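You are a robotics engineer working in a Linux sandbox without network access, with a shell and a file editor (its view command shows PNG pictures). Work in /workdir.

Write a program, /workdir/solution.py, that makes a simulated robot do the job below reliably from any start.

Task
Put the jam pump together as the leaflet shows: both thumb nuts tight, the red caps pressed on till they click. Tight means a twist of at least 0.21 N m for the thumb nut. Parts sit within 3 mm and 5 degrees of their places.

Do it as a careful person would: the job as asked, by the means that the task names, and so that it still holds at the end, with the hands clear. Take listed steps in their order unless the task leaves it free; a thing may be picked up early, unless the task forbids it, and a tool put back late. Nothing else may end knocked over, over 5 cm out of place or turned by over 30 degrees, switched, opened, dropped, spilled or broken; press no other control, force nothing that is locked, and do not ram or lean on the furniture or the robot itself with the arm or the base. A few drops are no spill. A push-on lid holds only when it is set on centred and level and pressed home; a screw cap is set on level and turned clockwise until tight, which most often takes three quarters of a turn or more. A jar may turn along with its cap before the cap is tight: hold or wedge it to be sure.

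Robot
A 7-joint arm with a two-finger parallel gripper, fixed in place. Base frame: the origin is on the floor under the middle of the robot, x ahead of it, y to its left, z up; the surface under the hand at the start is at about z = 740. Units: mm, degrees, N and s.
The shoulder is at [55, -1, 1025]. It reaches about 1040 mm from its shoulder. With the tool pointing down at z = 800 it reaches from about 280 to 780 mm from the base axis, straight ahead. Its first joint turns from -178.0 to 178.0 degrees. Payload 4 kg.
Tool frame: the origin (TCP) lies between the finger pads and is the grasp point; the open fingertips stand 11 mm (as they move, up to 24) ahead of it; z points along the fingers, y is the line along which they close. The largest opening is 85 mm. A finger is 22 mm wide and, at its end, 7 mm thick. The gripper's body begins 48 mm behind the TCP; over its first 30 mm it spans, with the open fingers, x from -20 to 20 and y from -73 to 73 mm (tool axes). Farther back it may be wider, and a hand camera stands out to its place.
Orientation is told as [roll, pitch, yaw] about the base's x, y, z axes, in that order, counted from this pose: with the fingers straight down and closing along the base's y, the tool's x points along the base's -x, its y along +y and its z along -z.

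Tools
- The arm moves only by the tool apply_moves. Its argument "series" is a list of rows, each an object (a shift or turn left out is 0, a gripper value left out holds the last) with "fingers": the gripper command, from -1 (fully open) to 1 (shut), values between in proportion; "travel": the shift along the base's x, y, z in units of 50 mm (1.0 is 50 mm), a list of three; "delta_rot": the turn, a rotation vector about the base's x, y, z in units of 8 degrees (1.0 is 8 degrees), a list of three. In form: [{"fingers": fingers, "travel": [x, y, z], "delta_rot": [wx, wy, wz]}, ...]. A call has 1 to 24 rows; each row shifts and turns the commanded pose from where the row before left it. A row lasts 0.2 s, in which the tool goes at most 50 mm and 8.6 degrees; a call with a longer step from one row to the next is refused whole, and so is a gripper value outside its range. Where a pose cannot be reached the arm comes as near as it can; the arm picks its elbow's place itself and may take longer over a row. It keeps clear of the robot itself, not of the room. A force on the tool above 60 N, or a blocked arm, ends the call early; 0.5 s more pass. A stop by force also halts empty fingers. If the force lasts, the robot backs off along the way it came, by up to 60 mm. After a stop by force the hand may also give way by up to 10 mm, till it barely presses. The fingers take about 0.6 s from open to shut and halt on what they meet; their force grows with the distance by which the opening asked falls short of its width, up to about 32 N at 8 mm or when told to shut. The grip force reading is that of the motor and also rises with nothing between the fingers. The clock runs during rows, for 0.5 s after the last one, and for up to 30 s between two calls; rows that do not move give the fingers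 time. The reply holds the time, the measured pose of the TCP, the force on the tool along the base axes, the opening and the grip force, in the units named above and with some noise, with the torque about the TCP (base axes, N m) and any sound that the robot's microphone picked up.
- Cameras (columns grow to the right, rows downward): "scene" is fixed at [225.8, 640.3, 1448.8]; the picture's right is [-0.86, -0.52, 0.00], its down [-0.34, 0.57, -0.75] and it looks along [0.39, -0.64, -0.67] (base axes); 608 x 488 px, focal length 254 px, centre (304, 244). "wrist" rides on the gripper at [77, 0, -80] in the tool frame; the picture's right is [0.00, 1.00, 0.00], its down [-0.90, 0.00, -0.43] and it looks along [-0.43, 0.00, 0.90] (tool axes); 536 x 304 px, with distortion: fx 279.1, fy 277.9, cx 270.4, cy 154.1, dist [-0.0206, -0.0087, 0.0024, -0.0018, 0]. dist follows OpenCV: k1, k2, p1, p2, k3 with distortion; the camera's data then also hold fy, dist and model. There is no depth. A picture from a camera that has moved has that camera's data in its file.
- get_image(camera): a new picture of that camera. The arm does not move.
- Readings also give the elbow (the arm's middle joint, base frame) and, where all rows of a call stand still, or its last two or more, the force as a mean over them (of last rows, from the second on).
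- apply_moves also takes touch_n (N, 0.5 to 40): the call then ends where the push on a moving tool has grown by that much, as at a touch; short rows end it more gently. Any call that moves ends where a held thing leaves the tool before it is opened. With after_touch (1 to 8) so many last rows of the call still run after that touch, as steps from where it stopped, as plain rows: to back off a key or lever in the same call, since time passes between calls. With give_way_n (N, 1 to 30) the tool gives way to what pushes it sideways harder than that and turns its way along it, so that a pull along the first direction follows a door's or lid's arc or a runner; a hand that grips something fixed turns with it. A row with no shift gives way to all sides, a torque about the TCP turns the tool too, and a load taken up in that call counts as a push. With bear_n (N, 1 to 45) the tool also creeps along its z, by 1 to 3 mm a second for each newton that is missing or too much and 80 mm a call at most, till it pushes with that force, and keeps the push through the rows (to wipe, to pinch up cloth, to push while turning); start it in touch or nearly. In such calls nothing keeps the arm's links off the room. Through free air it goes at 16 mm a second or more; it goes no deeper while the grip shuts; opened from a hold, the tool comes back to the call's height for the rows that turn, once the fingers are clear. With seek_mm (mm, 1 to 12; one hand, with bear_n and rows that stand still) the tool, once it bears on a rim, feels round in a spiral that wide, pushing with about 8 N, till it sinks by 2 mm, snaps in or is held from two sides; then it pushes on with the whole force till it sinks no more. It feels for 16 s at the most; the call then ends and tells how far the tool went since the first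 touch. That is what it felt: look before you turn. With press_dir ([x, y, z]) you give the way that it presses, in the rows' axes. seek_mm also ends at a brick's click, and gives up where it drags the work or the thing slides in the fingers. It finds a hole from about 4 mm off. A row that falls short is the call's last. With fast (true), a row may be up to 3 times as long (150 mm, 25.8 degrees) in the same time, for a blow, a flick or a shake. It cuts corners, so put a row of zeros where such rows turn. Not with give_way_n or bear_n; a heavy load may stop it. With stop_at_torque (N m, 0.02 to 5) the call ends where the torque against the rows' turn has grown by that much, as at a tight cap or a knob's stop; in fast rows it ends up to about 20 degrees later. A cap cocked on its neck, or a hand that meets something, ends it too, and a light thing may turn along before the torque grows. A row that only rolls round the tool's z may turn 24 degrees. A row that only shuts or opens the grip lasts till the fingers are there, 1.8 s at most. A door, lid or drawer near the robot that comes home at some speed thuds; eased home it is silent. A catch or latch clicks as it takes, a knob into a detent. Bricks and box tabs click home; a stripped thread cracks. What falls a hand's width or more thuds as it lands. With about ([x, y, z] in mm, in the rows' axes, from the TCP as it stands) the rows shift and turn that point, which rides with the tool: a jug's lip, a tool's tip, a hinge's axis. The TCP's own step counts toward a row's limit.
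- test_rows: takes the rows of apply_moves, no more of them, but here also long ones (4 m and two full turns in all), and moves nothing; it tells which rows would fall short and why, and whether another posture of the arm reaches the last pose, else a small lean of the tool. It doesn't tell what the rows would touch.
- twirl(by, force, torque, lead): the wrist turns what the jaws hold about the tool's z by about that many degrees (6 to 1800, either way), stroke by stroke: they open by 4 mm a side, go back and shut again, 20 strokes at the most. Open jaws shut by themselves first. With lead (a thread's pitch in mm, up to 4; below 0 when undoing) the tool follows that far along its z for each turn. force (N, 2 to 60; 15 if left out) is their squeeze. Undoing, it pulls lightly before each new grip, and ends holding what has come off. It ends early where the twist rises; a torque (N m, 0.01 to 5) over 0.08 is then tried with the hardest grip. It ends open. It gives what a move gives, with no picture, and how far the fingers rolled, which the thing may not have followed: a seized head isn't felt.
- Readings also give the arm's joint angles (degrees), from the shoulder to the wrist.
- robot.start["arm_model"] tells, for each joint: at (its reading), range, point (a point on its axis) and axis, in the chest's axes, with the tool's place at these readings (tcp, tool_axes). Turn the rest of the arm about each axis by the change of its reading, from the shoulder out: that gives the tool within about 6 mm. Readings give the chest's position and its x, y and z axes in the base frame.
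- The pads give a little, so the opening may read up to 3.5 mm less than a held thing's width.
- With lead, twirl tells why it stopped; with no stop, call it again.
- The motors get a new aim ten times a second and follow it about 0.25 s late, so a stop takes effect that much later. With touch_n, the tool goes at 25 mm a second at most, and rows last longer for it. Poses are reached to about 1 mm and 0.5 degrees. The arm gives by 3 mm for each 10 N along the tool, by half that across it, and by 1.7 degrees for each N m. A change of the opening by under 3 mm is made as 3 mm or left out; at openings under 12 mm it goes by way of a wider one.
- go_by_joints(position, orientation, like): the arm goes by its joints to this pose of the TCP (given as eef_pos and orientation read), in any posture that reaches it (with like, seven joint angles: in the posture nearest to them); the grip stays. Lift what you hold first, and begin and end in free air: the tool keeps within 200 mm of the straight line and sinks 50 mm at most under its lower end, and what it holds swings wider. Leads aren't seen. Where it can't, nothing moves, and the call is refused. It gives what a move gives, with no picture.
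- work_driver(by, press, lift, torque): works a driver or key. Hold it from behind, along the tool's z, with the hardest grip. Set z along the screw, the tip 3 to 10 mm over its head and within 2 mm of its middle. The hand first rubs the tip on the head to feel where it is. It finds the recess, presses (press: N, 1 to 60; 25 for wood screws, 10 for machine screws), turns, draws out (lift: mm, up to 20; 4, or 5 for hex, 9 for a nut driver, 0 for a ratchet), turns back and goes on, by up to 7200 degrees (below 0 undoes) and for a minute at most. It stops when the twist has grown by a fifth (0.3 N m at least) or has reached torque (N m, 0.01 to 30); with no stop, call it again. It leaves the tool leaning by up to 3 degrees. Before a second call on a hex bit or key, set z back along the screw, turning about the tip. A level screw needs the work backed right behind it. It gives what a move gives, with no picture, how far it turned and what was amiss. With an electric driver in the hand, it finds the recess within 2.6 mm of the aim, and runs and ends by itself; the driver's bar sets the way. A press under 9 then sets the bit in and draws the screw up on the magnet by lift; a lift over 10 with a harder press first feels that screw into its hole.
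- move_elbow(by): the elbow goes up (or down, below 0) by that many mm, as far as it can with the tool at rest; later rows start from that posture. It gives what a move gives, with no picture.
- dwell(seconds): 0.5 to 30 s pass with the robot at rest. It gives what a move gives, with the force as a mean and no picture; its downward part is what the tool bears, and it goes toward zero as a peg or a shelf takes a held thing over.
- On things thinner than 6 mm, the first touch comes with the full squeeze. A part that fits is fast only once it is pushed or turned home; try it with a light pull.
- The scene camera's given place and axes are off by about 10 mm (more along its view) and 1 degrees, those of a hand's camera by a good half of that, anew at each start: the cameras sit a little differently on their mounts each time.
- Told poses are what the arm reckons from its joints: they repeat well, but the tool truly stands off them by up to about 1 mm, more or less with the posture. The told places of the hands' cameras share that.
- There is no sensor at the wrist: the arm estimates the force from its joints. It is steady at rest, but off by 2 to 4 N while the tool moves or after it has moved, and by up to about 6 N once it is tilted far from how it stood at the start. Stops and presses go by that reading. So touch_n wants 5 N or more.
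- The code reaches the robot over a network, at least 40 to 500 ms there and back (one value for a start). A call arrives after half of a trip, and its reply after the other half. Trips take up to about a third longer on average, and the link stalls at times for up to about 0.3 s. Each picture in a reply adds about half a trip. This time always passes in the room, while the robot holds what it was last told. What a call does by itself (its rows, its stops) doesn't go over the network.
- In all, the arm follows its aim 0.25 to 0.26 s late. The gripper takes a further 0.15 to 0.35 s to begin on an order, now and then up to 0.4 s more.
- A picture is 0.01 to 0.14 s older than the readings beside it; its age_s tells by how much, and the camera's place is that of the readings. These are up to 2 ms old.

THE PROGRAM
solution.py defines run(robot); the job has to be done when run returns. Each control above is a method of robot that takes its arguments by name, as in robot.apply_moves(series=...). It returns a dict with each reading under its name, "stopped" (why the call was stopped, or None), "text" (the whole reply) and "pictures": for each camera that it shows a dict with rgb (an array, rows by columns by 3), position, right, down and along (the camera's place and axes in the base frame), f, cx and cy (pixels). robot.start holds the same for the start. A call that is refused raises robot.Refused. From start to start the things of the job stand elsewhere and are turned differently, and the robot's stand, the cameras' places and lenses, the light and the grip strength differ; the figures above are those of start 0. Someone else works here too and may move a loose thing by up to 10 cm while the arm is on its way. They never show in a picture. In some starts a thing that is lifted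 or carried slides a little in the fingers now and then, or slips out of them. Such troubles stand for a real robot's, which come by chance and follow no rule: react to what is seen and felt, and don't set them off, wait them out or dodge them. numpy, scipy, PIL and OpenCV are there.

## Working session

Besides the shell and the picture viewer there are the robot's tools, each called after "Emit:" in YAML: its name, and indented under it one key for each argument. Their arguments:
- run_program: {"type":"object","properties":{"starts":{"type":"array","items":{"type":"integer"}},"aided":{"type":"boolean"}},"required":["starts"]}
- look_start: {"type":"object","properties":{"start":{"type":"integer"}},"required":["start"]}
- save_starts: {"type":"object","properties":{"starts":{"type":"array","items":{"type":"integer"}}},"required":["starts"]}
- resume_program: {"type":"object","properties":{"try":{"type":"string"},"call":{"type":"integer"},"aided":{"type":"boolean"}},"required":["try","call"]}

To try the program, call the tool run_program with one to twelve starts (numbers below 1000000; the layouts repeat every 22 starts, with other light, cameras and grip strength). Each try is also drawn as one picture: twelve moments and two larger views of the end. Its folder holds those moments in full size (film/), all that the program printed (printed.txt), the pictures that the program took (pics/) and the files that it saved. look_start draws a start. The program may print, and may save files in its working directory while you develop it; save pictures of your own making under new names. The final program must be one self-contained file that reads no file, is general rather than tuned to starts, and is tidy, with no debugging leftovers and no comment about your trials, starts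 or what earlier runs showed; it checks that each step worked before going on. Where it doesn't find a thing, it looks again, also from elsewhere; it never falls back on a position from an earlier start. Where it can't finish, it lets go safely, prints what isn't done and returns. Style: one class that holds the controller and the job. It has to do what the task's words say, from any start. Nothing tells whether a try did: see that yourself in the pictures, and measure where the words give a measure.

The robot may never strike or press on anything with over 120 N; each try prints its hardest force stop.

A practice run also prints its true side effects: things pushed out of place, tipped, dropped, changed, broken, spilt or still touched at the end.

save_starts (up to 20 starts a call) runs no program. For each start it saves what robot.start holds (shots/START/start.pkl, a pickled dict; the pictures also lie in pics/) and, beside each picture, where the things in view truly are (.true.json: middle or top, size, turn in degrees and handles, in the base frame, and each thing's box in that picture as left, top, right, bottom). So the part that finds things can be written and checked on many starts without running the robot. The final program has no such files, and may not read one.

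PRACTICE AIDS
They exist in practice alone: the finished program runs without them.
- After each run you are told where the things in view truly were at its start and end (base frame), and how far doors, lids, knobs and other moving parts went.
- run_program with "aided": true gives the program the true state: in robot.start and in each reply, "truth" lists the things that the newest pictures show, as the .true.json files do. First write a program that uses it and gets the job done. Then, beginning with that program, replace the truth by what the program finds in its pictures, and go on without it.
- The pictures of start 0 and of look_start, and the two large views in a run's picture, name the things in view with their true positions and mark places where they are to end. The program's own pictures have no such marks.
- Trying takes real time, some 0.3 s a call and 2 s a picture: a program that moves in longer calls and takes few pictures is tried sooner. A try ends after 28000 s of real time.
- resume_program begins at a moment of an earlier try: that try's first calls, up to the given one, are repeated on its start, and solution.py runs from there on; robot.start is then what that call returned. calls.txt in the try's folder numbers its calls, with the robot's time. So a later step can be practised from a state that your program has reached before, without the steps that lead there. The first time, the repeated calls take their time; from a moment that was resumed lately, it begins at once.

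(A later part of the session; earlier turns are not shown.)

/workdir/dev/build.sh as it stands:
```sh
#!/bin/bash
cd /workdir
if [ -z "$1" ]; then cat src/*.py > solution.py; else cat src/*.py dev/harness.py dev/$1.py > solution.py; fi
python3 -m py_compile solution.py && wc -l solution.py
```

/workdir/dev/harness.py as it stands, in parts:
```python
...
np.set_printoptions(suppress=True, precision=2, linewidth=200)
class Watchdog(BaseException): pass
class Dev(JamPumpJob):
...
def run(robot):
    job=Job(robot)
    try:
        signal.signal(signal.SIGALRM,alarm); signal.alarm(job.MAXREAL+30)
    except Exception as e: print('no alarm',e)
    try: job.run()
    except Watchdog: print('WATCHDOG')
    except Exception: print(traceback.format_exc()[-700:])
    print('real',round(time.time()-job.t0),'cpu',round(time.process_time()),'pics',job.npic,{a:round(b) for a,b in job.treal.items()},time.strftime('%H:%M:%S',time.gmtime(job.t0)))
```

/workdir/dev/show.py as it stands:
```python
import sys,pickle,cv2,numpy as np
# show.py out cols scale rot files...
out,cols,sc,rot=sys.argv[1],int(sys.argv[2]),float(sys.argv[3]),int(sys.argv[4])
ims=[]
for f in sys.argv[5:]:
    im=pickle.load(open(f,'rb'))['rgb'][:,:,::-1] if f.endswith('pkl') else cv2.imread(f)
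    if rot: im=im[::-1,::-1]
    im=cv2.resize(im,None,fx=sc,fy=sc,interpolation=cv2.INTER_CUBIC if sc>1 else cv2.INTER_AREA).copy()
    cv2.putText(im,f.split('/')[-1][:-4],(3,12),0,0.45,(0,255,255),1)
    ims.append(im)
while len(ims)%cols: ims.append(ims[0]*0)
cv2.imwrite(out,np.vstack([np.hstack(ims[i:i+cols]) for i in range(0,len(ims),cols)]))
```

Emit:
run_program:
  starts: [0,3,4,18]
  aided: true

```text
start 0: the program ran to its end; ended at 11 s after 5 calls; force stops 0; side effects: none; picture: runs/007_start0/film.png
truly, at the start (base frame, mm): seat plate middle [484.0, -472.0, 759.0], turned -138.0 degrees; clamp plate middle [543.0, -538.0, 759.0], turned -138.0 degrees; yoke bar middle [403.0, -712.0, 746.0], turned 35.0 degrees; cylinder middle [752.0, -351.0, 775.0], turned -7.0 degrees; piston middle [701.0, -262.0, 802.0], turned -135.0 degrees; check valve middle [671.0, -407.0, 754.0], turned -43.0 degrees; cylinder middle [541.0, -102.0, 775.0], turned 49.0 degrees; piston middle [659.0, -305.0, 802.0], turned -135.0 degrees; check valve middle [484.0, -51.0, 754.0], turned 106.0 degrees; cylinder middle [505.0, -270.0, 775.0], turned -74.0 degrees; piston middle [616.0, -347.0, 802.0], turned -135.0 degrees; rod cap middle [381.0, -264.0, 748.0], turned -4.0 degrees; rod cap middle [343.0, -360.0, 748.0], turned -65.0 degrees; rod cap middle [299.0, -479.0, 754.0], turned 64.0 degrees; thumb nut middle [59.0, -482.0, 750.0], turned -23.0 degrees; thumb nut middle [324.0, -295.0, 750.0], turned 100.0 degrees
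truly, at the end (base frame, mm): seat plate middle [484.0, -472.0, 759.0], turned -138.0 degrees; clamp plate middle [543.0, -538.0, 759.0], turned -138.0 degrees; yoke bar middle [403.0, -712.0, 746.0], turned 35.0 degrees; cylinder middle [752.0, -351.0, 775.0], turned -7.0 degrees; piston middle [701.0, -262.0, 802.0], turned -135.0 degrees; cylinder middle [541.0, -102.0, 775.0], turned 49.0 degrees; piston middle [659.0, -305.0, 802.0], turned -135.0 degrees; check valve middle [484.0, -51.0, 754.0], turned 106.0 degrees; cylinder middle [505.0, -270.0, 775.0], turned -74.0 degrees; piston middle [616.0, -347.0, 802.0], turned -135.0 degrees; rod cap middle [381.0, -264.0, 748.0], turned -4.0 degrees; rod cap middle [343.0, -360.0, 748.0], turned -65.0 degrees; rod cap middle [299.0, -479.0, 754.0], turned 64.0 degrees; thumb nut middle [59.0, -482.0, 750.0], turned -23.0 degrees; thumb nut middle [324.0, -295.0, 750.0], turned 100.0 degrees; parts board middle [258.0, -612.0, 743.0], turned -135.0 degrees
) if a not in('pictures','truth')},
    ~~~~~~~~~~~^^^^^^^^^^^^^^^^^^^^^^^^^^^^^^^^^^^^^^^^^^^^^^^^^^^^^^^^^^^^^^^^^^^^^^^^^^^^^^^^^^^^^^^^^^^^^^^^^^^^^^^^^^^^^^^^^^^^^^^^^^^^^^^^^^^^^^^^^^^^^^^^^^^^^^^^^^^^^^^^^^^^^^^^
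       state={a:b for a,b in vars(s).items() if a in('things','held','station','body','rack','mount','told_mount','table','balance','aim','opening')}),open(f'p{s.npic:03d}.pkl','wb')); s.npic+=1
       ^^^^^^^^^^^^^^^^^^^^^^^^^^^^^^^^^^^^^^^^^^^^^^^^^^^^^^^^^^^^^^^^^^^^^^^^^^^^^^^^^^^^^^^^^^^^^^^^^^^^^^^^^^^^^^^^^^^^^^^^^^^^^^^^^^^^^^^^^^^^^^^^^^^^^^^^^^^^^^^^^^^^^^^^^^^^^^^^
_pickle.PicklingError: Can't pickle <class '<run_path>.Prism'>: import of module '<run_path>' failed

real 8 cpu 0 pics 1 {'go_by_joints': 3, 'apply_moves': 3, 'get_image': 2} 08:13:45

start 3: the program ran to its end; ended at 14 s after 5 calls; force stops 0; side effects: none; picture: runs/007_start3/film.png
truly, at the start (base frame, mm): seat plate middle [438.0, -515.0, 759.0], turned -134.0 degrees; clamp plate middle [502.0, -575.0, 759.0], turned -134.0 degrees; yoke bar middle [-8.0, -611.0, 746.0], turned 127.0 degrees; check valve middle [622.0, -152.0, 754.0], turned 124.0 degrees; cylinder middle [678.0, -415.0, 775.0], turned -75.0 degrees; piston middle [665.0, -298.0, 802.0], turned -135.0 degrees; check valve middle [278.0, -451.0, 751.0], turned 114.0 degrees; cylinder middle [382.0, -302.0, 758.0], turned -126.0 degrees; piston middle [623.0, -340.0, 802.0], turned -135.0 degrees; check valve middle [702.0, -266.0, 754.0], turned 126.0 degrees; cylinder middle [540.0, -289.0, 781.0], turned 62.0 degrees; piston middle [580.0, -383.0, 802.0], turned -135.0 degrees; rod cap middle [420.0, -253.0, 748.0], turned -150.0 degrees; rod cap middle [326.0, -773.0, 748.0], turned -91.0 degrees; rod cap middle [86.0, -371.0, 748.0], turned 42.0 degrees; thumb nut middle [162.0, -614.0, 756.0], turned 135.0 degrees
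truly, at the end (base frame, mm): seat plate middle [438.0, -515.0, 759.0], turned -134.0 degrees; clamp plate middle [502.0, -575.0, 759.0], turned -134.0 degrees; yoke bar middle [-8.0, -611.0, 746.0], turned 127.0 degrees; check valve middle [622.0, -152.0, 754.0], turned 124.0 degrees; cylinder middle [678.0, -415.0, 775.0], turned -75.0 degrees; piston middle [665.0, -298.0, 802.0], turned -135.0 degrees; check valve middle [278.0, -451.0, 751.0], turned 114.0 degrees; cylinder middle [382.0, -302.0, 758.0], turned -126.0 degrees; piston middle [623.0, -340.0, 802.0], turned -135.0 degrees; check valve middle [702.0, -266.0, 754.0], turned 126.0 degrees; cylinder middle [540.0, -289.0, 781.0], turned 62.0 degrees; piston middle [580.0, -383.0, 802.0], turned -135.0 degrees; rod cap middle [420.0, -253.0, 748.0], turned -150.0 degrees; rod cap middle [326.0, -773.0, 748.0], turned -91.0 degrees; rod cap middle [86.0, -371.0, 748.0], turned 42.0 degrees; thumb nut middle [162.0, -614.0, 756.0], turned 135.0 degrees
) if a not in('pictures','truth')},
    ~~~~~~~~~~~^^^^^^^^^^^^^^^^^^^^^^^^^^^^^^^^^^^^^^^^^^^^^^^^^^^^^^^^^^^^^^^^^^^^^^^^^^^^^^^^^^^^^^^^^^^^^^^^^^^^^^^^^^^^^^^^^^^^^^^^^^^^^^^^^^^^^^^^^^^^^^^^^^^^^^^^^^^^^^^^^^^^^^^^
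       state={a:b for a,b in vars(s).items() if a in('things','held','station','body','rack','mount','told_mount','table','balance','aim','opening')}),open(f'p{s.npic:03d}.pkl','wb')); s.npic+=1
       ^^^^^^^^^^^^^^^^^^^^^^^^^^^^^^^^^^^^^^^^^^^^^^^^^^^^^^^^^^^^^^^^^^^^^^^^^^^^^^^^^^^^^^^^^^^^^^^^^^^^^^^^^^^^^^^^^^^^^^^^^^^^^^^^^^^^^^^^^^^^^^^^^^^^^^^^^^^^^^^^^^^^^^^^^^^^^^^^
_pickle.PicklingError: Can't pickle <class '<run_path>.Prism'>: import of module '<run_path>' failed

real 10 cpu 0 pics 1 {'go_by_joints': 4, 'apply_moves': 4, 'get_image': 2} 08:13:45

start 4: the program ran to its end; ended at 12 s after 5 calls; force stops 0; side effects: none; picture: runs/007_start4/film.png
truly, at the start (base frame, mm): seat plate middle [619.0, 69.0, 759.0], turned -88.0 degrees; clamp plate middle [707.0, 72.0, 759.0], turned -88.0 degrees; yoke bar middle [711.0, -268.0, 750.0], turned 0.0 degrees; check valve middle [699.0, 306.0, 754.0], turned -4.0 degrees; cylinder middle [702.0, 229.0, 775.0], turned 151.0 degrees; piston middle [631.0, 360.0, 802.0], turned -90.0 degrees; check valve middle [351.0, 338.0, 754.0], turned -102.0 degrees; cylinder middle [542.0, 191.0, 778.0], turned -115.0 degrees; piston middle [631.0, 300.0, 802.0], turned -90.0 degrees; check valve middle [788.0, 326.0, 754.0], turned 110.0 degrees; cylinder middle [304.0, 220.0, 775.0], turned -69.0 degrees; piston middle [631.0, 240.0, 802.0], turned -90.0 degrees; rod cap middle [550.0, -135.0, 754.0], turned -10.0 degrees; rod cap middle [313.0, -55.0, 748.0], turned 158.0 degrees; rod cap middle [600.0, -92.0, 748.0], turned 128.0 degrees; thumb nut middle [411.0, 109.0, 750.0], turned 150.0 degrees
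truly, at the end (base frame, mm): seat plate middle [619.0, 69.0, 759.0], turned -88.0 degrees; clamp plate middle [707.0, 72.0, 759.0], turned -88.0 degrees; yoke bar middle [711.0, -268.0, 750.0], turned 0.0 degrees; check valve middle [699.0, 306.0, 754.0], turned -4.0 degrees; cylinder middle [702.0, 229.0, 775.0], turned 151.0 degrees; piston middle [631.0, 360.0, 802.0], turned -90.0 degrees; check valve middle [351.0, 338.0, 754.0], turned -102.0 degrees; cylinder middle [542.0, 191.0, 778.0], turned -115.0 degrees; piston middle [631.0, 300.0, 802.0], turned -90.0 degrees; check valve middle [788.0, 326.0, 754.0], turned 110.0 degrees; cylinder middle [304.0, 220.0, 775.0], turned -69.0 degrees; piston middle [631.0, 240.0, 802.0], turned -90.0 degrees; rod cap middle [550.0, -135.0, 754.0], turned -10.0 degrees; rod cap middle [313.0, -55.0, 748.0], turned 158.0 degrees; rod cap middle [600.0, -92.0, 748.0], turned 128.0 degrees; thumb nut middle [411.0, 109.0, 750.0], turned 150.0 degrees
) if a not in('pictures','truth')},
    ~~~~~~~~~~~^^^^^^^^^^^^^^^^^^^^^^^^^^^^^^^^^^^^^^^^^^^^^^^^^^^^^^^^^^^^^^^^^^^^^^^^^^^^^^^^^^^^^^^^^^^^^^^^^^^^^^^^^^^^^^^^^^^^^^^^^^^^^^^^^^^^^^^^^^^^^^^^^^^^^^^^^^^^^^^^^^^^^^^^
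       state={a:b for a,b in vars(s).items() if a in('things','held','station','body','rack','mount','told_mount','table','balance','aim','opening')}),open(f'p{s.npic:03d}.pkl','wb')); s.npic+=1
       ^^^^^^^^^^^^^^^^^^^^^^^^^^^^^^^^^^^^^^^^^^^^^^^^^^^^^^^^^^^^^^^^^^^^^^^^^^^^^^^^^^^^^^^^^^^^^^^^^^^^^^^^^^^^^^^^^^^^^^^^^^^^^^^^^^^^^^^^^^^^^^^^^^^^^^^^^^^^^^^^^^^^^^^^^^^^^^^^
_pickle.PicklingError: Can't pickle <class '<run_path>.Prism'>: import of module '<run_path>' failed

real 9 cpu 0 pics 1 {'go_by_joints': 4, 'apply_moves': 3, 'get_image': 2} 08:13:44

start 18: the program ran to its end; ended at 13 s after 5 calls; force stops 0; side effects: none; picture: runs/007_start18/film.png
truly, at the start (base frame, mm): seat plate middle [626.0, 0.0, 759.0], turned -90.0 degrees; clamp plate middle [714.0, 0.0, 759.0], turned -90.0 degrees; yoke bar middle [686.0, -204.0, 752.0], turned 137.0 degrees; check valve middle [526.0, 398.0, 754.0], turned -119.0 degrees; cylinder middle [589.0, 171.0, 764.0], turned -17.0 degrees; piston middle [631.0, 310.0, 802.0], turned -90.0 degrees; check valve middle [578.0, 374.0, 754.0], turned -107.0 degrees; cylinder middle [387.0, 268.0, 775.0], turned 141.0 degrees; piston middle [631.0, 250.0, 802.0], turned -90.0 degrees; check valve middle [714.0, 315.0, 754.0], turned -13.0 degrees; cylinder middle [426.0, 123.0, 757.0], turned 86.0 degrees; piston middle [633.0, 191.0, 802.0], turned -87.0 degrees; rod cap middle [375.0, -51.0, 748.0], turned 43.0 degrees; thumb nut middle [493.0, -201.0, 753.0], turned 31.0 degrees; thumb nut middle [703.0, -352.0, 750.0], turned -137.0 degrees; peg board middle [565.0, 250.0, 752.0], turned -90.0 degrees
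truly, at the end (base frame, mm): seat plate middle [626.0, 0.0, 759.0], turned -90.0 degrees; clamp plate middle [714.0, 0.0, 759.0], turned -90.0 degrees; yoke bar middle [686.0, -204.0, 752.0], turned 137.0 degrees; check valve middle [526.0, 398.0, 754.0], turned -119.0 degrees; cylinder middle [589.0, 171.0, 764.0], turned -17.0 degrees; piston middle [631.0, 310.0, 802.0], turned -90.0 degrees; check valve middle [578.0, 374.0, 754.0], turned -107.0 degrees; cylinder middle [387.0, 268.0, 775.0], turned 141.0 degrees; piston middle [631.0, 250.0, 802.0], turned -90.0 degrees; check valve middle [714.0, 315.0, 754.0], turned -13.0 degrees; cylinder middle [426.0, 123.0, 757.0], turned 86.0 degrees; piston middle [633.0, 191.0, 802.0], turned -87.0 degrees; rod cap middle [375.0, -51.0, 748.0], turned 43.0 degrees; rod cap middle [616.0, -391.0, 748.0], turned -175.0 degrees; thumb nut middle [493.0, -201.0, 753.0], turned 31.0 degrees; thumb nut middle [703.0, -352.0, 750.0], turned -137.0 degrees
) if a not in('pictures','truth')},
    ~~~~~~~~~~~^^^^^^^^^^^^^^^^^^^^^^^^^^^^^^^^^^^^^^^^^^^^^^^^^^^^^^^^^^^^^^^^^^^^^^^^^^^^^^^^^^^^^^^^^^^^^^^^^^^^^^^^^^^^^^^^^^^^^^^^^^^^^^^^^^^^^^^^^^^^^^^^^^^^^^^^^^^^^^^^^^^^^^^^
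       state={a:b for a,b in vars(s).items() if a in('things','held','station','body','rack','mount','told_mount','table','balance','aim','opening')}),open(f'p{s.npic:03d}.pkl','wb')); s.npic+=1
       ^^^^^^^^^^^^^^^^^^^^^^^^^^^^^^^^^^^^^^^^^^^^^^^^^^^^^^^^^^^^^^^^^^^^^^^^^^^^^^^^^^^^^^^^^^^^^^^^^^^^^^^^^^^^^^^^^^^^^^^^^^^^^^^^^^^^^^^^^^^^^^^^^^^^^^^^^^^^^^^^^^^^^^^^^^^^^^^^
_pickle.PicklingError: Can't pickle <class '<run_path>.Prism'>: import of module '<run_path>' failed

real 9 cpu 0 pics 1 {'go_by_joints': 4, 'apply_moves': 3, 'get_image': 2} 08:13:45
```

```bash
cd /workdir; ls runs; tail -qn1 runs/*/printed.txt | tail -4; python3 dev/show.py dev/v.png 3 1 0 runs/*_start18/p0*.pkl; cut -c1-200 runs/*_start18/log.txt
```

```text
002_start1
004_start4
005_start5
006_start5
007_start0
007_start18
007_start3
007_start4
real 8 cpu 0 pics 1 {'go_by_joints': 3, 'apply_moves': 3, 'get_image': 2} 08:13:45
real 9 cpu 0 pics 1 {'go_by_joints': 4, 'apply_moves': 3, 'get_image': 2} 08:13:45
real 10 cpu 0 pics 1 {'go_by_joints': 4, 'apply_moves': 4, 'get_image': 2} 08:13:45
real 9 cpu 0 pics 1 {'go_by_joints': 4, 'apply_moves': 3, 'get_image': 2} 08:13:44
[1 8s p0]   . go_by 0  [538.9, 29.0, 1100.2] [-0.1, 30.2, -176.6] F [ 0.9  0.5 -0.2] T [0.24, 0.17, -0.16] gap 85.2 0.1 q3 3.5 q7 0.7 
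[2 10s p0]   . apply 1  [539.0, 29.0, 1100.0] [-0.1, 30.1, -176.6] F [ 0.95  0.49 -0.2 ] T [0.23, 0.17, -0.16] gap 0.0 16.9 q3 3.5 q7 0.7 
[3 10s p1]   . pic
[3 10s p1] [[-35.49  26.51  -0.    80.49 -19.15  51.86  43.72]] [ True]
[4 12s p1]   . apply 9  [597.8, -286.2, 1033.5] [-0.1, 26.9, 179.1] F [0.1 1.2 1. ] T [0.05, 0.18, -0.3] gap 0.0 17.2 q3 5.4 q7 46.3 Traceback (most recent call last):
  File "/workdir/dev/show.py", line 6, in <module>
    im=pickle.load(open(f,'rb'))['rgb'][:,:,::-1] if f.endswith('pkl') else cv2.imread(f)
       ~~~~~~~~~~~^^^^^^^^^^^^^^
EOFError: Ran out of input
```

View /workdir/dev/v.png

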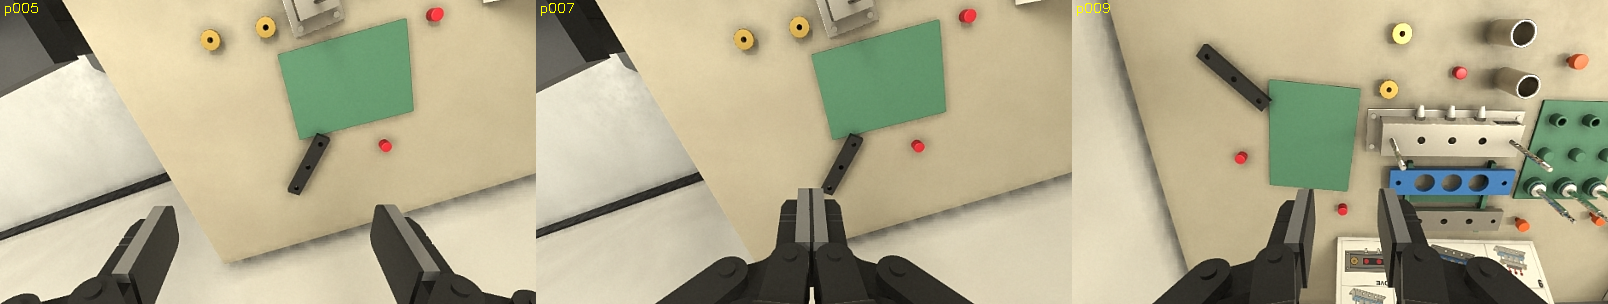

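```bash
cd /workdir && rm -rf runs/007_* runs/006_start5/pics runs/006_start5/calls.txt && sed -i 's/^class Watchdog(BaseException): pass/import copyreg; copyreg.pickle(Prism, lambda p:(tuple,(tuple(p),)))\nclass Watchdog(BaseException): pass/; s/print(traceback.format_exc()\[-700:\])/job.log(traceback.format_exc()); print(traceback.format_exc()[-150:])/' dev/harness.py && dev/build.sh j_survey
```

```text
641 solution.py
```

Emit:
run_program:
  starts: [0,1,2,3,4,5,6,7,8,9,10,11]
  aided: true

```text
start 0: the program ran to its end; ended at 27 s after 19 calls; force stops 0; side effects: none; picture: runs/008_start0/film.png
truly, at the start (base frame, mm): seat plate middle [484.0, -472.0, 759.0], turned -138.0 degrees; clamp plate middle [543.0, -538.0, 759.0], turned -138.0 degrees; yoke bar middle [403.0, -712.0, 746.0], turned 35.0 degrees; cylinder middle [752.0, -351.0, 775.0], turned -7.0 degrees; piston middle [701.0, -262.0, 802.0], turned -135.0 degrees; check valve middle [671.0, -407.0, 754.0], turned -43.0 degrees; cylinder middle [541.0, -102.0, 775.0], turned 49.0 degrees; piston middle [659.0, -305.0, 802.0], turned -135.0 degrees; check valve middle [484.0, -51.0, 754.0], turned 106.0 degrees; cylinder middle [505.0, -270.0, 775.0], turned -74.0 degrees; piston middle [616.0, -347.0, 802.0], turned -135.0 degrees; rod cap middle [381.0, -264.0, 748.0], turned -4.0 degrees; rod cap middle [343.0, -360.0, 748.0], turned -65.0 degrees; rod cap middle [299.0, -479.0, 754.0], turned 64.0 degrees; thumb nut middle [59.0, -482.0, 750.0], turned -23.0 degrees; thumb nut middle [324.0, -295.0, 750.0], turned 100.0 degrees
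truly, at the end (base frame, mm): seat plate middle [484.0, -472.0, 759.0], turned -138.0 degrees; clamp plate middle [543.0, -538.0, 759.0], turned -138.0 degrees; yoke bar middle [403.0, -712.0, 746.0], turned 35.0 degrees; cylinder middle [752.0, -351.0, 775.0], turned -7.0 degrees; piston middle [701.0, -262.0, 802.0], turned -135.0 degrees; check valve middle [671.0, -407.0, 754.0], turned -43.0 degrees; cylinder middle [541.0, -102.0, 775.0], turned 49.0 degrees; piston middle [659.0, -305.0, 802.0], turned -135.0 degrees; check valve middle [484.0, -51.0, 754.0], turned 106.0 degrees; cylinder middle [505.0, -270.0, 775.0], turned -74.0 degrees; piston middle [616.0, -347.0, 802.0], turned -135.0 degrees; rod cap middle [381.0, -264.0, 748.0], turned -4.0 degrees; rod cap middle [343.0, -360.0, 748.0], turned -65.0 degrees; rod cap middle [299.0, -479.0, 754.0], turned 64.0 degrees; thumb nut middle [59.0, -482.0, 750.0], turned -23.0 degrees; thumb nut middle [324.0, -295.0, 750.0], turned 100.0 degrees
real 31 cpu 0 pics 9 {'go_by_joints': 4, 'apply_moves': 16, 'get_image': 11} 08:14:32

start 1: the program ran to its end; ended at 28 s after 19 calls; force stops 0; side effects: none; picture: runs/008_start1/film.png
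truly, at the start (base frame, mm): seat plate middle [676.0, -200.0, 759.0], turned -90.0 degrees; clamp plate middle [764.0, -200.0, 759.0], turned -90.0 degrees; yoke bar middle [799.0, -476.0, 750.0], turned 37.0 degrees; check valve middle [750.0, 94.0, 754.0], turned -101.0 degrees; cylinder middle [454.0, -171.0, 775.0], turned -155.0 degrees; piston middle [662.0, 135.0, 802.0], turned -84.0 degrees; check valve middle [451.0, -46.0, 754.0], turned -102.0 degrees; cylinder middle [758.0, -10.0, 775.0], turned -110.0 degrees; piston middle [668.0, 75.0, 802.0], turned -84.0 degrees; check valve middle [485.0, -232.0, 754.0], turned 147.0 degrees; cylinder middle [811.0, 73.0, 775.0], turned 77.0 degrees; piston middle [674.0, 16.0, 802.0], turned -84.0 degrees; rod cap middle [438.0, -501.0, 748.0], turned 43.0 degrees; rod cap middle [621.0, -551.0, 748.0], turned -135.0 degrees; rod cap middle [688.0, -337.0, 748.0], turned 0.0 degrees; thumb nut middle [394.0, -357.0, 750.0], turned -18.0 degrees
truly, at the end (base frame, mm): seat plate middle [676.0, -200.0, 759.0], turned -90.0 degrees; clamp plate middle [764.0, -200.0, 759.0], turned -90.0 degrees; yoke bar middle [799.0, -476.0, 750.0], turned 37.0 degrees; check valve middle [750.0, 94.0, 754.0], turned -101.0 degrees; cylinder middle [454.0, -171.0, 775.0], turned -155.0 degrees; piston middle [662.0, 135.0, 802.0], turned -84.0 degrees; check valve middle [451.0, -46.0, 754.0], turned -102.0 degrees; cylinder middle [758.0, -10.0, 775.0], turned -110.0 degrees; piston middle [668.0, 75.0, 802.0], turned -84.0 degrees; check valve middle [485.0, -232.0, 754.0], turned 147.0 degrees; cylinder middle [811.0, 73.0, 775.0], turned 77.0 degrees; piston middle [674.0, 16.0, 802.0], turned -84.0 degrees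; rod cap middle [688.0, -337.0, 748.0], turned 0.0 degrees; thumb nut middle [394.0, -357.0, 750.0], turned -18.0 degrees; thumb nut middle [413.0, -422.0, 750.0], turned -29.0 degrees; plate rest middle [720.0, -200.0, 747.0], turned -90.0 degrees
real 29 cpu 0 pics 9 {'go_by_joints': 4, 'apply_moves': 16, 'get_image': 9} 08:14:31

start 2: the program ran to its end; ended at 33 s after 19 calls; force stops 0; side effects: none; picture: runs/008_start2/film.png
truly, at the start (base frame, mm): seat plate middle [680.0, 20.0, 759.0], turned -95.0 degrees; clamp plate middle [767.0, 12.0, 759.0], turned -95.0 degrees; yoke bar middle [552.0, -338.0, 751.0], turned -102.0 degrees; check valve middle [520.0, 32.0, 754.0], turned -83.0 degrees; cylinder middle [531.0, 376.0, 775.0], turned 38.0 degrees; piston middle [682.0, 307.0, 802.0], turned -89.0 degrees; check valve middle [420.0, 319.0, 754.0], turned 35.0 degrees; cylinder middle [413.0, 243.0, 775.0], turned 96.0 degrees; piston middle [683.0, 247.0, 802.0], turned -89.0 degrees; check valve middle [765.0, 184.0, 754.0], turned 67.0 degrees; cylinder middle [390.0, 138.0, 775.0], turned -18.0 degrees; piston middle [684.0, 187.0, 802.0], turned -89.0 degrees; rod cap middle [658.0, -144.0, 748.0], turned 68.0 degrees; thumb nut middle [766.0, -167.0, 750.0], turned -19.0 degrees; thumb nut middle [444.0, -229.0, 750.0], turned 177.0 degrees
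truly, at the end (base frame, mm): seat plate middle [680.0, 20.0, 759.0], turned -95.0 degrees; clamp plate middle [767.0, 12.0, 759.0], turned -95.0 degrees; yoke bar middle [552.0, -338.0, 751.0], turned -102.0 degrees; check valve middle [520.0, 32.0, 754.0], turned -83.0 degrees; cylinder middle [531.0, 376.0, 775.0], turned 38.0 degrees; piston middle [682.0, 307.0, 802.0], turned -89.0 degrees; check valve middle [420.0, 319.0, 754.0], turned 35.0 degrees; cylinder middle [413.0, 243.0, 775.0], turned 96.0 degrees; piston middle [683.0, 247.0, 802.0], turned -89.0 degrees; check valve middle [765.0, 184.0, 754.0], turned 67.0 degrees; cylinder middle [390.0, 138.0, 775.0], turned -18.0 degrees; piston middle [684.0, 187.0, 802.0], turned -89.0 degrees; rod cap middle [658.0, -144.0, 748.0], turned 68.0 degrees; thumb nut middle [766.0, -167.0, 750.0], turned -19.0 degrees; thumb nut middle [444.0, -229.0, 750.0], turned 177.0 degrees; plate rest middle [724.0, 16.0, 747.0], turned -95.0 degrees
real 36 cpu 0 pics 9 {'go_by_joints': 5, 'apply_moves': 18, 'get_image': 13} 08:14:50

start 3: the program ran to its end; ended at 35 s after 19 calls; force stops 0; side effects: none; picture: runs/008_start3/film.png
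truly, at the start (base frame, mm): seat plate middle [438.0, -515.0, 759.0], turned -134.0 degrees; clamp plate middle [502.0, -575.0, 759.0], turned -134.0 degrees; yoke bar middle [-8.0, -611.0, 746.0], turned 127.0 degrees; check valve middle [622.0, -152.0, 754.0], turned 124.0 degrees; cylinder middle [678.0, -415.0, 775.0], turned -75.0 degrees; piston middle [665.0, -298.0, 802.0], turned -135.0 degrees; check valve middle [278.0, -451.0, 751.0], turned 114.0 degrees; cylinder middle [382.0, -302.0, 758.0], turned -126.0 degrees; piston middle [623.0, -340.0, 802.0], turned -135.0 degrees; check valve middle [702.0, -266.0, 754.0], turned 126.0 degrees; cylinder middle [540.0, -289.0, 781.0], turned 62.0 degrees; piston middle [580.0, -383.0, 802.0], turned -135.0 degrees; rod cap middle [420.0, -253.0, 748.0], turned -150.0 degrees; rod cap middle [326.0, -773.0, 748.0], turned -91.0 degrees; rod cap middle [86.0, -371.0, 748.0], turned 42.0 degrees; thumb nut middle [162.0, -614.0, 756.0], turned 135.0 degrees
truly, at the end (base frame, mm): seat plate middle [438.0, -515.0, 759.0], turned -134.0 degrees; clamp plate middle [502.0, -575.0, 759.0], turned -134.0 degrees; yoke bar middle [-8.0, -611.0, 746.0], turned 127.0 degrees; check valve middle [622.0, -152.0, 754.0], turned 124.0 degrees; cylinder middle [678.0, -415.0, 775.0], turned -75.0 degrees; piston middle [665.0, -298.0, 802.0], turned -135.0 degrees; check valve middle [278.0, -451.0, 751.0], turned 114.0 degrees; cylinder middle [382.0, -302.0, 758.0], turned -126.0 degrees; piston middle [623.0, -340.0, 802.0], turned -135.0 degrees; check valve middle [702.0, -266.0, 754.0], turned 126.0 degrees; cylinder middle [540.0, -289.0, 781.0], turned 62.0 degrees; piston middle [580.0, -383.0, 802.0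], turned -135.0 degrees; rod cap middle [420.0, -253.0, 748.0], turned -150.0 degrees; rod cap middle [326.0, -773.0, 748.0], turned -91.0 degrees; rod cap middle [86.0, -371.0, 748.0], turned 42.0 degrees; thumb nut middle [162.0, -614.0, 756.0], turned 135.0 degrees
real 33 cpu 0 pics 9 {'go_by_joints': 4, 'apply_moves': 18, 'get_image': 11} 08:15:17

start 4: the program ran to its end; ended at 30 s after 19 calls; force stops 0; side effects: none; picture: runs/008_start4/film.png
truly, at the start (base frame, mm): seat plate middle [619.0, 69.0, 759.0], turned -88.0 degrees; clamp plate middle [707.0, 72.0, 759.0], turned -88.0 degrees; yoke bar middle [711.0, -268.0, 750.0], turned 0.0 degrees; check valve middle [699.0, 306.0, 754.0], turned -4.0 degrees; cylinder middle [702.0, 229.0, 775.0], turned 151.0 degrees; piston middle [631.0, 360.0, 802.0], turned -90.0 degrees; check valve middle [351.0, 338.0, 754.0], turned -102.0 degrees; cylinder middle [542.0, 191.0, 778.0], turned -115.0 degrees; piston middle [631.0, 300.0, 802.0], turned -90.0 degrees; check valve middle [788.0, 326.0, 754.0], turned 110.0 degrees; cylinder middle [304.0, 220.0, 775.0], turned -69.0 degrees; piston middle [631.0, 240.0, 802.0], turned -90.0 degrees; rod cap middle [550.0, -135.0, 754.0], turned -10.0 degrees; rod cap middle [313.0, -55.0, 748.0], turned 158.0 degrees; rod cap middle [600.0, -92.0, 748.0], turned 128.0 degrees; thumb nut middle [411.0, 109.0, 750.0], turned 150.0 degrees
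truly, at the end (base frame, mm): seat plate middle [619.0, 69.0, 759.0], turned -88.0 degrees; clamp plate middle [707.0, 72.0, 759.0], turned -88.0 degrees; yoke bar middle [711.0, -268.0, 750.0], turned 0.0 degrees; check valve middle [699.0, 306.0, 754.0], turned -4.0 degrees; cylinder middle [702.0, 229.0, 775.0], turned 151.0 degrees; piston middle [631.0, 360.0, 802.0], turned -90.0 degrees; check valve middle [351.0, 338.0, 754.0], turned -102.0 degrees; cylinder middle [542.0, 191.0, 778.0], turned -115.0 degrees; piston middle [631.0, 300.0, 802.0], turned -90.0 degrees; check valve middle [788.0, 326.0, 754.0], turned 110.0 degrees; cylinder middle [304.0, 220.0, 775.0], turned -69.0 degrees; piston middle [631.0, 240.0, 802.0], turned -90.0 degrees; rod cap middle [550.0, -135.0, 754.0], turned -10.0 degrees; rod cap middle [313.0, -55.0, 748.0], turned 158.0 degrees; rod cap middle [600.0, -92.0, 748.0], turned 128.0 degrees; thumb nut middle [411.0, 109.0, 750.0], turned 150.0 degrees
real 28 cpu 0 pics 9 {'go_by_joints': 4, 'apply_moves': 14, 'get_image': 10} 08:15:21

start 5: the program ran to its end; ended at 29 s after 19 calls; force stops 0; side effects: none; picture: runs/008_start5/film.png
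truly, at the start (base frame, mm): seat plate middle [668.0, -76.0, 759.0], turned -90.0 degrees; clamp plate middle [756.0, -75.0, 759.0], turned -90.0 degrees; yoke bar middle [486.0, -448.0, 749.0], turned -133.0 degrees; check valve middle [449.0, 86.0, 754.0], turned 161.0 degrees; cylinder middle [411.0, -41.0, 775.0], turned -68.0 degrees; piston middle [681.0, 210.0, 802.0], turned -90.0 degrees; check valve middle [767.0, 87.0, 754.0], turned 123.0 degrees; cylinder middle [403.0, 266.0, 775.0], turned 94.0 degrees; piston middle [681.0, 150.0, 802.0], turned -90.0 degrees; check valve middle [753.0, 245.0, 754.0], turned 116.0 degrees; cylinder middle [481.0, -15.0, 775.0], turned 176.0 degrees; piston middle [681.0, 90.0, 802.0], turned -90.0 degrees; rod cap middle [628.0, -459.0, 748.0], turned 63.0 degrees; rod cap middle [740.0, -275.0, 748.0], turned 111.0 degrees; rod cap middle [473.0, -92.0, 748.0], turned -65.0 degrees; thumb nut middle [417.0, -191.0, 750.0], turned -10.0 degrees
truly, at the end (base frame, mm): seat plate middle [668.0, -76.0, 759.0], turned -90.0 degrees; clamp plate middle [756.0, -75.0, 759.0], turned -90.0 degrees; yoke bar middle [486.0, -448.0, 749.0], turned -133.0 degrees; check valve middle [449.0, 86.0, 754.0], turned 161.0 degrees; cylinder middle [411.0, -41.0, 775.0], turned -68.0 degrees; piston middle [681.0, 210.0, 802.0], turned -90.0 degrees; check valve middle [767.0, 87.0, 754.0], turned 123.0 degrees; cylinder middle [403.0, 266.0, 775.0], turned 94.0 degrees; piston middle [681.0, 150.0, 802.0], turned -90.0 degrees; check valve middle [753.0, 245.0, 754.0], turned 116.0 degrees; cylinder middle [481.0, -15.0, 775.0], turned 176.0 degrees; piston middle [681.0, 90.0, 802.0], turned -90.0 degrees; rod cap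 middle [628.0, -459.0, 748.0], turned 63.0 degrees; rod cap middle [740.0, -275.0, 748.0], turned 111.0 degrees; rod cap middle [473.0, -92.0, 748.0], turned -65.0 degrees; thumb nut middle [417.0, -191.0, 750.0], turned -10.0 degrees
real 30 cpu 0 pics 9 {'go_by_joints': 5, 'apply_moves': 16, 'get_image': 9} 08:15:17

start 6: the program ran to its end; ended at 30 s after 19 calls; force stops 0; side effects: none; picture: runs/008_start6/film.png
truly, at the start (base frame, mm): seat plate middle [557.0, -387.0, 759.0], turned -136.0 degrees; clamp plate middle [618.0, -450.0, 759.0], turned -136.0 degrees; yoke bar middle [193.0, -587.0, 746.0], turned -37.0 degrees; check valve middle [576.0, -1.0, 754.0], turned -84.0 degrees; cylinder middle [885.0, -119.0, 775.0], turned 16.0 degrees; piston middle [807.0, -156.0, 802.0], turned -135.0 degrees; check valve middle [538.0, -49.0, 754.0], turned 60.0 degrees; cylinder middle [659.0, 74.0, 775.0], turned -144.0 degrees; piston middle [764.0, -199.0, 802.0], turned -135.0 degrees; check valve middle [323.0, -230.0, 754.0], turned 113.0 degrees; cylinder middle [749.0, 17.0, 775.0], turned 106.0 degrees; piston middle [722.0, -241.0, 802.0], turned -135.0 degrees; rod cap middle [361.0, -338.0, 748.0], turned 145.0 degrees; rod cap middle [266.0, -383.0, 748.0], turned -157.0 degrees; thumb nut middle [336.0, -528.0, 756.0], turned 177.0 degrees; thumb nut middle [212.0, -247.0, 750.0], turned 19.0 degrees
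truly, at the end (base frame, mm): seat plate middle [557.0, -387.0, 759.0], turned -136.0 degrees; clamp plate middle [618.0, -450.0, 759.0], turned -136.0 degrees; yoke bar middle [193.0, -587.0, 746.0], turned -37.0 degrees; check valve middle [576.0, -1.0, 754.0], turned -84.0 degrees; cylinder middle [885.0, -119.0, 775.0], turned 16.0 degrees; piston middle [807.0, -156.0, 802.0], turned -135.0 degrees; check valve middle [538.0, -49.0, 754.0], turned 60.0 degrees; cylinder middle [659.0, 74.0, 775.0], turned -144.0 degrees; piston middle [764.0, -199.0, 802.0], turned -135.0 degrees; check valve middle [323.0, -230.0, 754.0], turned 113.0 degrees; cylinder middle [749.0, 17.0, 775.0], turned 106.0 degrees; piston middle [722.0, -241.0, 802.0], turned -135.0 degrees; rod cap middle [361.0, -338.0, 748.0], turned 145.0 degrees; rod cap middle [266.0, -383.0, 748.0], turned -157.0 degrees; thumb nut middle [336.0, -528.0, 756.0], turned 177.0 degrees; thumb nut middle [212.0, -247.0, 750.0], turned 19.0 degrees
real 32 cpu 0 pics 9 {'go_by_joints': 6, 'apply_moves': 16, 'get_image': 10} 08:15:17

start 7: the program ran to its end; ended at 27 s after 19 calls; force stops 0; side effects: none; picture: runs/008_start7/film.png
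truly, at the start (base frame, mm): seat plate middle [560.0, -396.0, 759.0], turned -131.0 degrees; clamp plate middle [626.0, -454.0, 759.0], turned -131.0 degrees; yoke bar middle [163.0, -378.0, 746.0], turned -125.0 degrees; check valve middle [401.0, -306.0, 754.0], turned 83.0 degrees; cylinder middle [723.0, -34.0, 775.0], turned -5.0 degrees; piston middle [771.0, -192.0, 802.0], turned -135.0 degrees; check valve middle [810.0, -267.0, 754.0], turned 14.0 degrees; cylinder middle [549.0, -32.0, 775.0], turned 0.0 degrees; piston middle [729.0, -234.0, 802.0], turned -135.0 degrees; check valve middle [702.0, -196.0, 760.0], turned -32.0 degrees; cylinder middle [454.0, -176.0, 775.0], turned -143.0 degrees; piston middle [687.0, -277.0, 802.0], turned -135.0 degrees; rod cap middle [408.0, -621.0, 754.0], turned -11.0 degrees; rod cap middle [388.0, -371.0, 754.0], turned 14.0 degrees; rod cap middle [471.0, -644.0, 748.0], turned -99.0 degrees; thumb nut middle [155.0, -565.0, 750.0], turned -33.0 degrees
truly, at the end (base frame, mm): seat plate middle [560.0, -396.0, 759.0], turned -131.0 degrees; clamp plate middle [626.0, -454.0, 759.0], turned -131.0 degrees; yoke bar middle [163.0, -378.0, 746.0], turned -125.0 degrees; check valve middle [401.0, -306.0, 754.0], turned 83.0 degrees; cylinder middle [723.0, -34.0, 775.0], turned -5.0 degrees; piston middle [771.0, -192.0, 802.0], turned -135.0 degrees; check valve middle [810.0, -267.0, 754.0], turned 14.0 degrees; cylinder middle [549.0, -32.0, 775.0], turned 0.0 degrees; piston middle [729.0, -234.0, 802.0], turned -135.0 degrees; check valve middle [702.0, -196.0, 760.0], turned -32.0 degrees; piston middle [687.0, -277.0, 802.0], turned -135.0 degrees; rod cap middle [408.0, -621.0, 754.0], turned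 -11.0 degrees; rod cap middle [388.0, -371.0, 754.0], turned 14.0 degrees; rod cap middle [471.0, -644.0, 748.0], turned -99.0 degrees; thumb nut middle [155.0, -565.0, 750.0], turned -33.0 degrees; thumb nut middle [373.0, -257.0, 750.0], turned 133.0 degrees
real 31 cpu 0 pics 9 {'go_by_joints': 5, 'apply_moves': 15, 'get_image': 11} 08:14:56

start 8: the program ran to its end; ended at 27 s after 19 calls; force stops 0; side effects: none; picture: runs/008_start8/film.png
truly, at the start (base frame, mm): seat plate middle [618.0, -352.0, 759.0], turned -90.0 degrees; clamp plate middle [706.0, -352.0, 759.0], turned -90.0 degrees; yoke bar middle [679.0, -590.0, 751.0], turned -26.0 degrees; check valve middle [720.0, -198.0, 754.0], turned 36.0 degrees; cylinder middle [366.0, -78.0, 775.0], turned -45.0 degrees; piston middle [631.0, -40.0, 802.0], turned -90.0 degrees; check valve middle [722.0, -55.0, 754.0], turned 46.0 degrees; cylinder middle [375.0, -363.0, 775.0], turned -115.0 degrees; piston middle [631.0, -100.0, 802.0], turned -90.0 degrees; check valve middle [552.0, -218.0, 760.0], turned 130.0 degrees; cylinder middle [358.0, -274.0, 775.0], turned 164.0 degrees; piston middle [631.0, -160.0, 802.0], turned -90.0 degrees; rod cap middle [433.0, -292.0, 748.0], turned -96.0 degrees; rod cap middle [395.0, -456.0, 748.0], turned -19.0 degrees; rod cap middle [331.0, -478.0, 748.0], turned -28.0 degrees; thumb nut middle [336.0, -562.0, 750.0], turned -58.0 degrees
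truly, at the end (base frame, mm): seat plate middle [618.0, -352.0, 759.0], turned -90.0 degrees; clamp plate middle [706.0, -352.0, 759.0], turned -90.0 degrees; yoke bar middle [679.0, -590.0, 751.0], turned -26.0 degrees; check valve middle [720.0, -198.0, 754.0], turned 36.0 degrees; cylinder middle [366.0, -78.0, 775.0], turned -45.0 degrees; piston middle [631.0, -40.0, 802.0], turned -90.0 degrees; check valve middle [722.0, -55.0, 754.0], turned 46.0 degrees; cylinder middle [375.0, -363.0, 775.0], turned -115.0 degrees; piston middle [631.0, -100.0, 802.0], turned -90.0 degrees; check valve middle [552.0, -218.0, 760.0], turned 130.0 degrees; cylinder middle [358.0, -274.0, 775.0], turned 164.0 degrees; piston middle [631.0, -160.0, 802.0], turned -90.0 degrees; rod cap middle [395.0, -456.0, 748.0], turned -19.0 degrees; rod cap middle [331.0, -478.0, 748.0], turned -28.0 degrees; thumb nut middle [336.0, -562.0, 750.0], turned -58.0 degrees; plate rest middle [662.0, -352.0, 747.0], turned -90.0 degrees
real 31 cpu 1 pics 9 {'go_by_joints': 4, 'apply_moves': 16, 'get_image': 10} 08:14:51

start 9: the program ran to its end; ended at 28 s after 19 calls; force stops 0; side effects: none; picture: runs/008_start9/film.png
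truly, at the start (base frame, mm): seat plate middle [631.0, 132.0, 759.0], turned -94.0 degrees; clamp plate middle [719.0, 125.0, 759.0], turned -94.0 degrees; yoke bar middle [705.0, -70.0, 750.0], turned 140.0 degrees; check valve middle [383.0, 264.0, 754.0], turned -134.0 degrees; cylinder middle [719.0, 310.0, 775.0], turned -70.0 degrees; piston middle [617.0, 452.0, 802.0], turned -93.0 degrees; check valve middle [436.0, 127.0, 754.0], turned 110.0 degrees; cylinder middle [729.0, 463.0, 775.0], turned 96.0 degrees; piston middle [614.0, 392.0, 802.0], turned -93.0 degrees; check valve middle [480.0, 398.0, 763.0], turned -70.0 degrees; cylinder middle [391.0, 324.0, 775.0], turned -59.0 degrees; piston middle [611.0, 332.0, 802.0], turned -93.0 degrees; rod cap middle [609.0, -98.0, 754.0], turned -21.0 degrees; rod cap middle [393.0, 163.0, 748.0], turned -78.0 degrees; rod cap middle [510.0, -1.0, 748.0], turned -130.0 degrees; thumb nut middle [390.0, -53.0, 750.0], turned 72.0 degrees
truly, at the end (base frame, mm): seat plate middle [631.0, 132.0, 759.0], turned -94.0 degrees; clamp plate middle [719.0, 125.0, 759.0], turned -94.0 degrees; yoke bar middle [705.0, -70.0, 750.0], turned 140.0 degrees; check valve middle [383.0, 264.0, 754.0], turned -134.0 degrees; cylinder middle [719.0, 310.0, 775.0], turned -70.0 degrees; piston middle [617.0, 452.0, 802.0], turned -93.0 degrees; check valve middle [436.0, 127.0, 754.0], turned 110.0 degrees; cylinder middle [729.0, 463.0, 775.0], turned 96.0 degrees; piston middle [614.0, 392.0, 802.0], turned -93.0 degrees; check valve middle [480.0, 398.0, 763.0], turned -70.0 degrees; cylinder middle [391.0, 324.0, 775.0], turned -59.0 degrees; piston middle [611.0, 332.0, 802.0], turned -93.0 degrees; rod cap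 middle [609.0, -98.0, 754.0], turned -21.0 degrees; rod cap middle [393.0, 163.0, 748.0], turned -78.0 degrees; rod cap middle [510.0, -1.0, 748.0], turned -130.0 degrees; thumb nut middle [390.0, -53.0, 750.0], turned 72.0 degrees
real 33 cpu 0 pics 9 {'go_by_joints': 5, 'apply_moves': 17, 'get_image': 12} 08:14:51

start 10: the program ran to its end; ended at 28 s after 19 calls; force stops 0; side effects: none; picture: runs/008_start10/film.png
truly, at the start (base frame, mm): seat plate middle [398.0, -565.0, 759.0], turned -139.0 degrees; clamp plate middle [455.0, -631.0, 759.0], turned -139.0 degrees; yoke bar middle [-10.0, -717.0, 746.0], turned -108.0 degrees; check valve middle [712.0, -444.0, 754.0], turned -127.0 degrees; cylinder middle [398.0, -185.0, 775.0], turned 127.0 degrees; piston middle [630.0, -333.0, 802.0], turned -135.0 degrees; check valve middle [469.0, -94.0, 754.0], turned -19.0 degrees; cylinder middle [430.0, -382.0, 781.0], turned 131.0 degrees; piston middle [588.0, -376.0, 802.0], turned -135.0 degrees; check valve middle [559.0, -482.0, 754.0], turned -50.0 degrees; cylinder middle [361.0, -333.0, 775.0], turned -59.0 degrees; piston middle [545.0, -418.0, 802.0], turned -135.0 degrees; rod cap middle [273.0, -402.0, 748.0], turned 124.0 degrees; rod cap middle [318.0, -830.0, 748.0], turned -170.0 degrees; rod cap middle [237.0, -422.0, 748.0], turned 174.0 degrees; thumb nut middle [141.0, -590.0, 756.0], turned 82.0 degrees
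truly, at the end (base frame, mm): seat plate middle [398.0, -565.0, 759.0], turned -139.0 degrees; clamp plate middle [455.0, -631.0, 759.0], turned -139.0 degrees; yoke bar middle [-10.0, -717.0, 746.0], turned -108.0 degrees; check valve middle [712.0, -444.0, 754.0], turned -127.0 degrees; cylinder middle [398.0, -185.0, 775.0], turned 127.0 degrees; piston middle [630.0, -333.0, 802.0], turned -135.0 degrees; check valve middle [469.0, -94.0, 754.0], turned -19.0 degrees; cylinder middle [430.0, -382.0, 781.0], turned 131.0 degrees; piston middle [588.0, -376.0, 802.0], turned -135.0 degrees; check valve middle [559.0, -482.0, 754.0], turned -50.0 degrees; cylinder middle [361.0, -333.0, 775.0], turned -59.0 degrees; piston middle [545.0, -418.0, 802.0], turned -135.0 degrees; rod cap middle [273.0, -402.0, 748.0], turned 124.0 degrees; rod cap middle [318.0, -830.0, 748.0], turned -170.0 degrees; rod cap middle [237.0, -422.0, 748.0], turned 174.0 degrees; thumb nut middle [141.0, -590.0, 756.0], turned 82.0 degrees
real 30 cpu 0 pics 9 {'go_by_joints': 4, 'apply_moves': 15, 'get_image': 12} 08:14:31

start 11: the program ran to its end; ended at 32 s after 19 calls; force stops 0; side effects: none; picture: runs/008_start11/film.png
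truly, at the start (base frame, mm): seat plate middle [478.0, -478.0, 759.0], turned -135.0 degrees; clamp plate middle [540.0, -540.0, 759.0], turned -135.0 degrees; yoke bar middle [201.0, -515.0, 749.0], turned 33.0 degrees; check valve middle [528.0, -116.0, 754.0], turned -150.0 degrees; cylinder middle [564.0, -27.0, 775.0], turned -25.0 degrees; piston middle [701.0, -262.0, 802.0], turned -135.0 degrees; check valve middle [652.0, -108.0, 754.0], turned 52.0 degrees; cylinder middle [808.0, -355.0, 775.0], turned 84.0 degrees; piston middle [658.0, -305.0, 802.0], turned -135.0 degrees; check valve middle [432.0, -270.0, 754.0], turned 25.0 degrees; cylinder middle [484.0, -189.0, 758.0], turned 37.0 degrees; piston middle [616.0, -347.0, 802.0], turned -135.0 degrees; rod cap middle [334.0, -353.0, 748.0], turned 25.0 degrees; rod cap middle [240.0, -339.0, 748.0], turned 175.0 degrees; rod cap middle [299.0, -556.0, 754.0], turned -44.0 degrees; thumb nut middle [356.0, -558.0, 750.0], turned -48.0 degrees
truly, at the end (base frame, mm): seat plate middle [478.0, -478.0, 759.0], turned -135.0 degrees; clamp plate middle [540.0, -540.0, 759.0], turned -135.0 degrees; yoke bar middle [201.0, -515.0, 749.0], turned 33.0 degrees; piston middle [701.0, -262.0, 802.0], turned -135.0 degrees; cylinder middle [808.0, -355.0, 775.0], turned 84.0 degrees; piston middle [658.0, -305.0, 802.0], turned -135.0 degrees; check valve middle [432.0, -270.0, 754.0], turned 25.0 degrees; piston middle [616.0, -347.0, 802.0], turned -135.0 degrees; rod cap middle [334.0, -353.0, 748.0], turned 25.0 degrees; rod cap middle [240.0, -339.0, 748.0], turned 175.0 degrees; rod cap middle [299.0, -556.0, 754.0], turned -44.0 degrees; thumb nut middle [356.0, -558.0, 750.0], turned -48.0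 degrees; thumb nut middle [89.0, -533.0, 750.0], turned -29.0 degrees; plate rest middle [509.0, -509.0, 747.0], turned -135.0 degrees; parts board middle [263.0, -621.0, 743.0], turned -135.0 degrees; leaflet middle [653.0, -653.0, 873.0], turned -135.0 degrees
real 33 cpu 1 pics 9 {'go_by_joints': 4, 'apply_moves': 18, 'get_image': 10} 08:14:35
```

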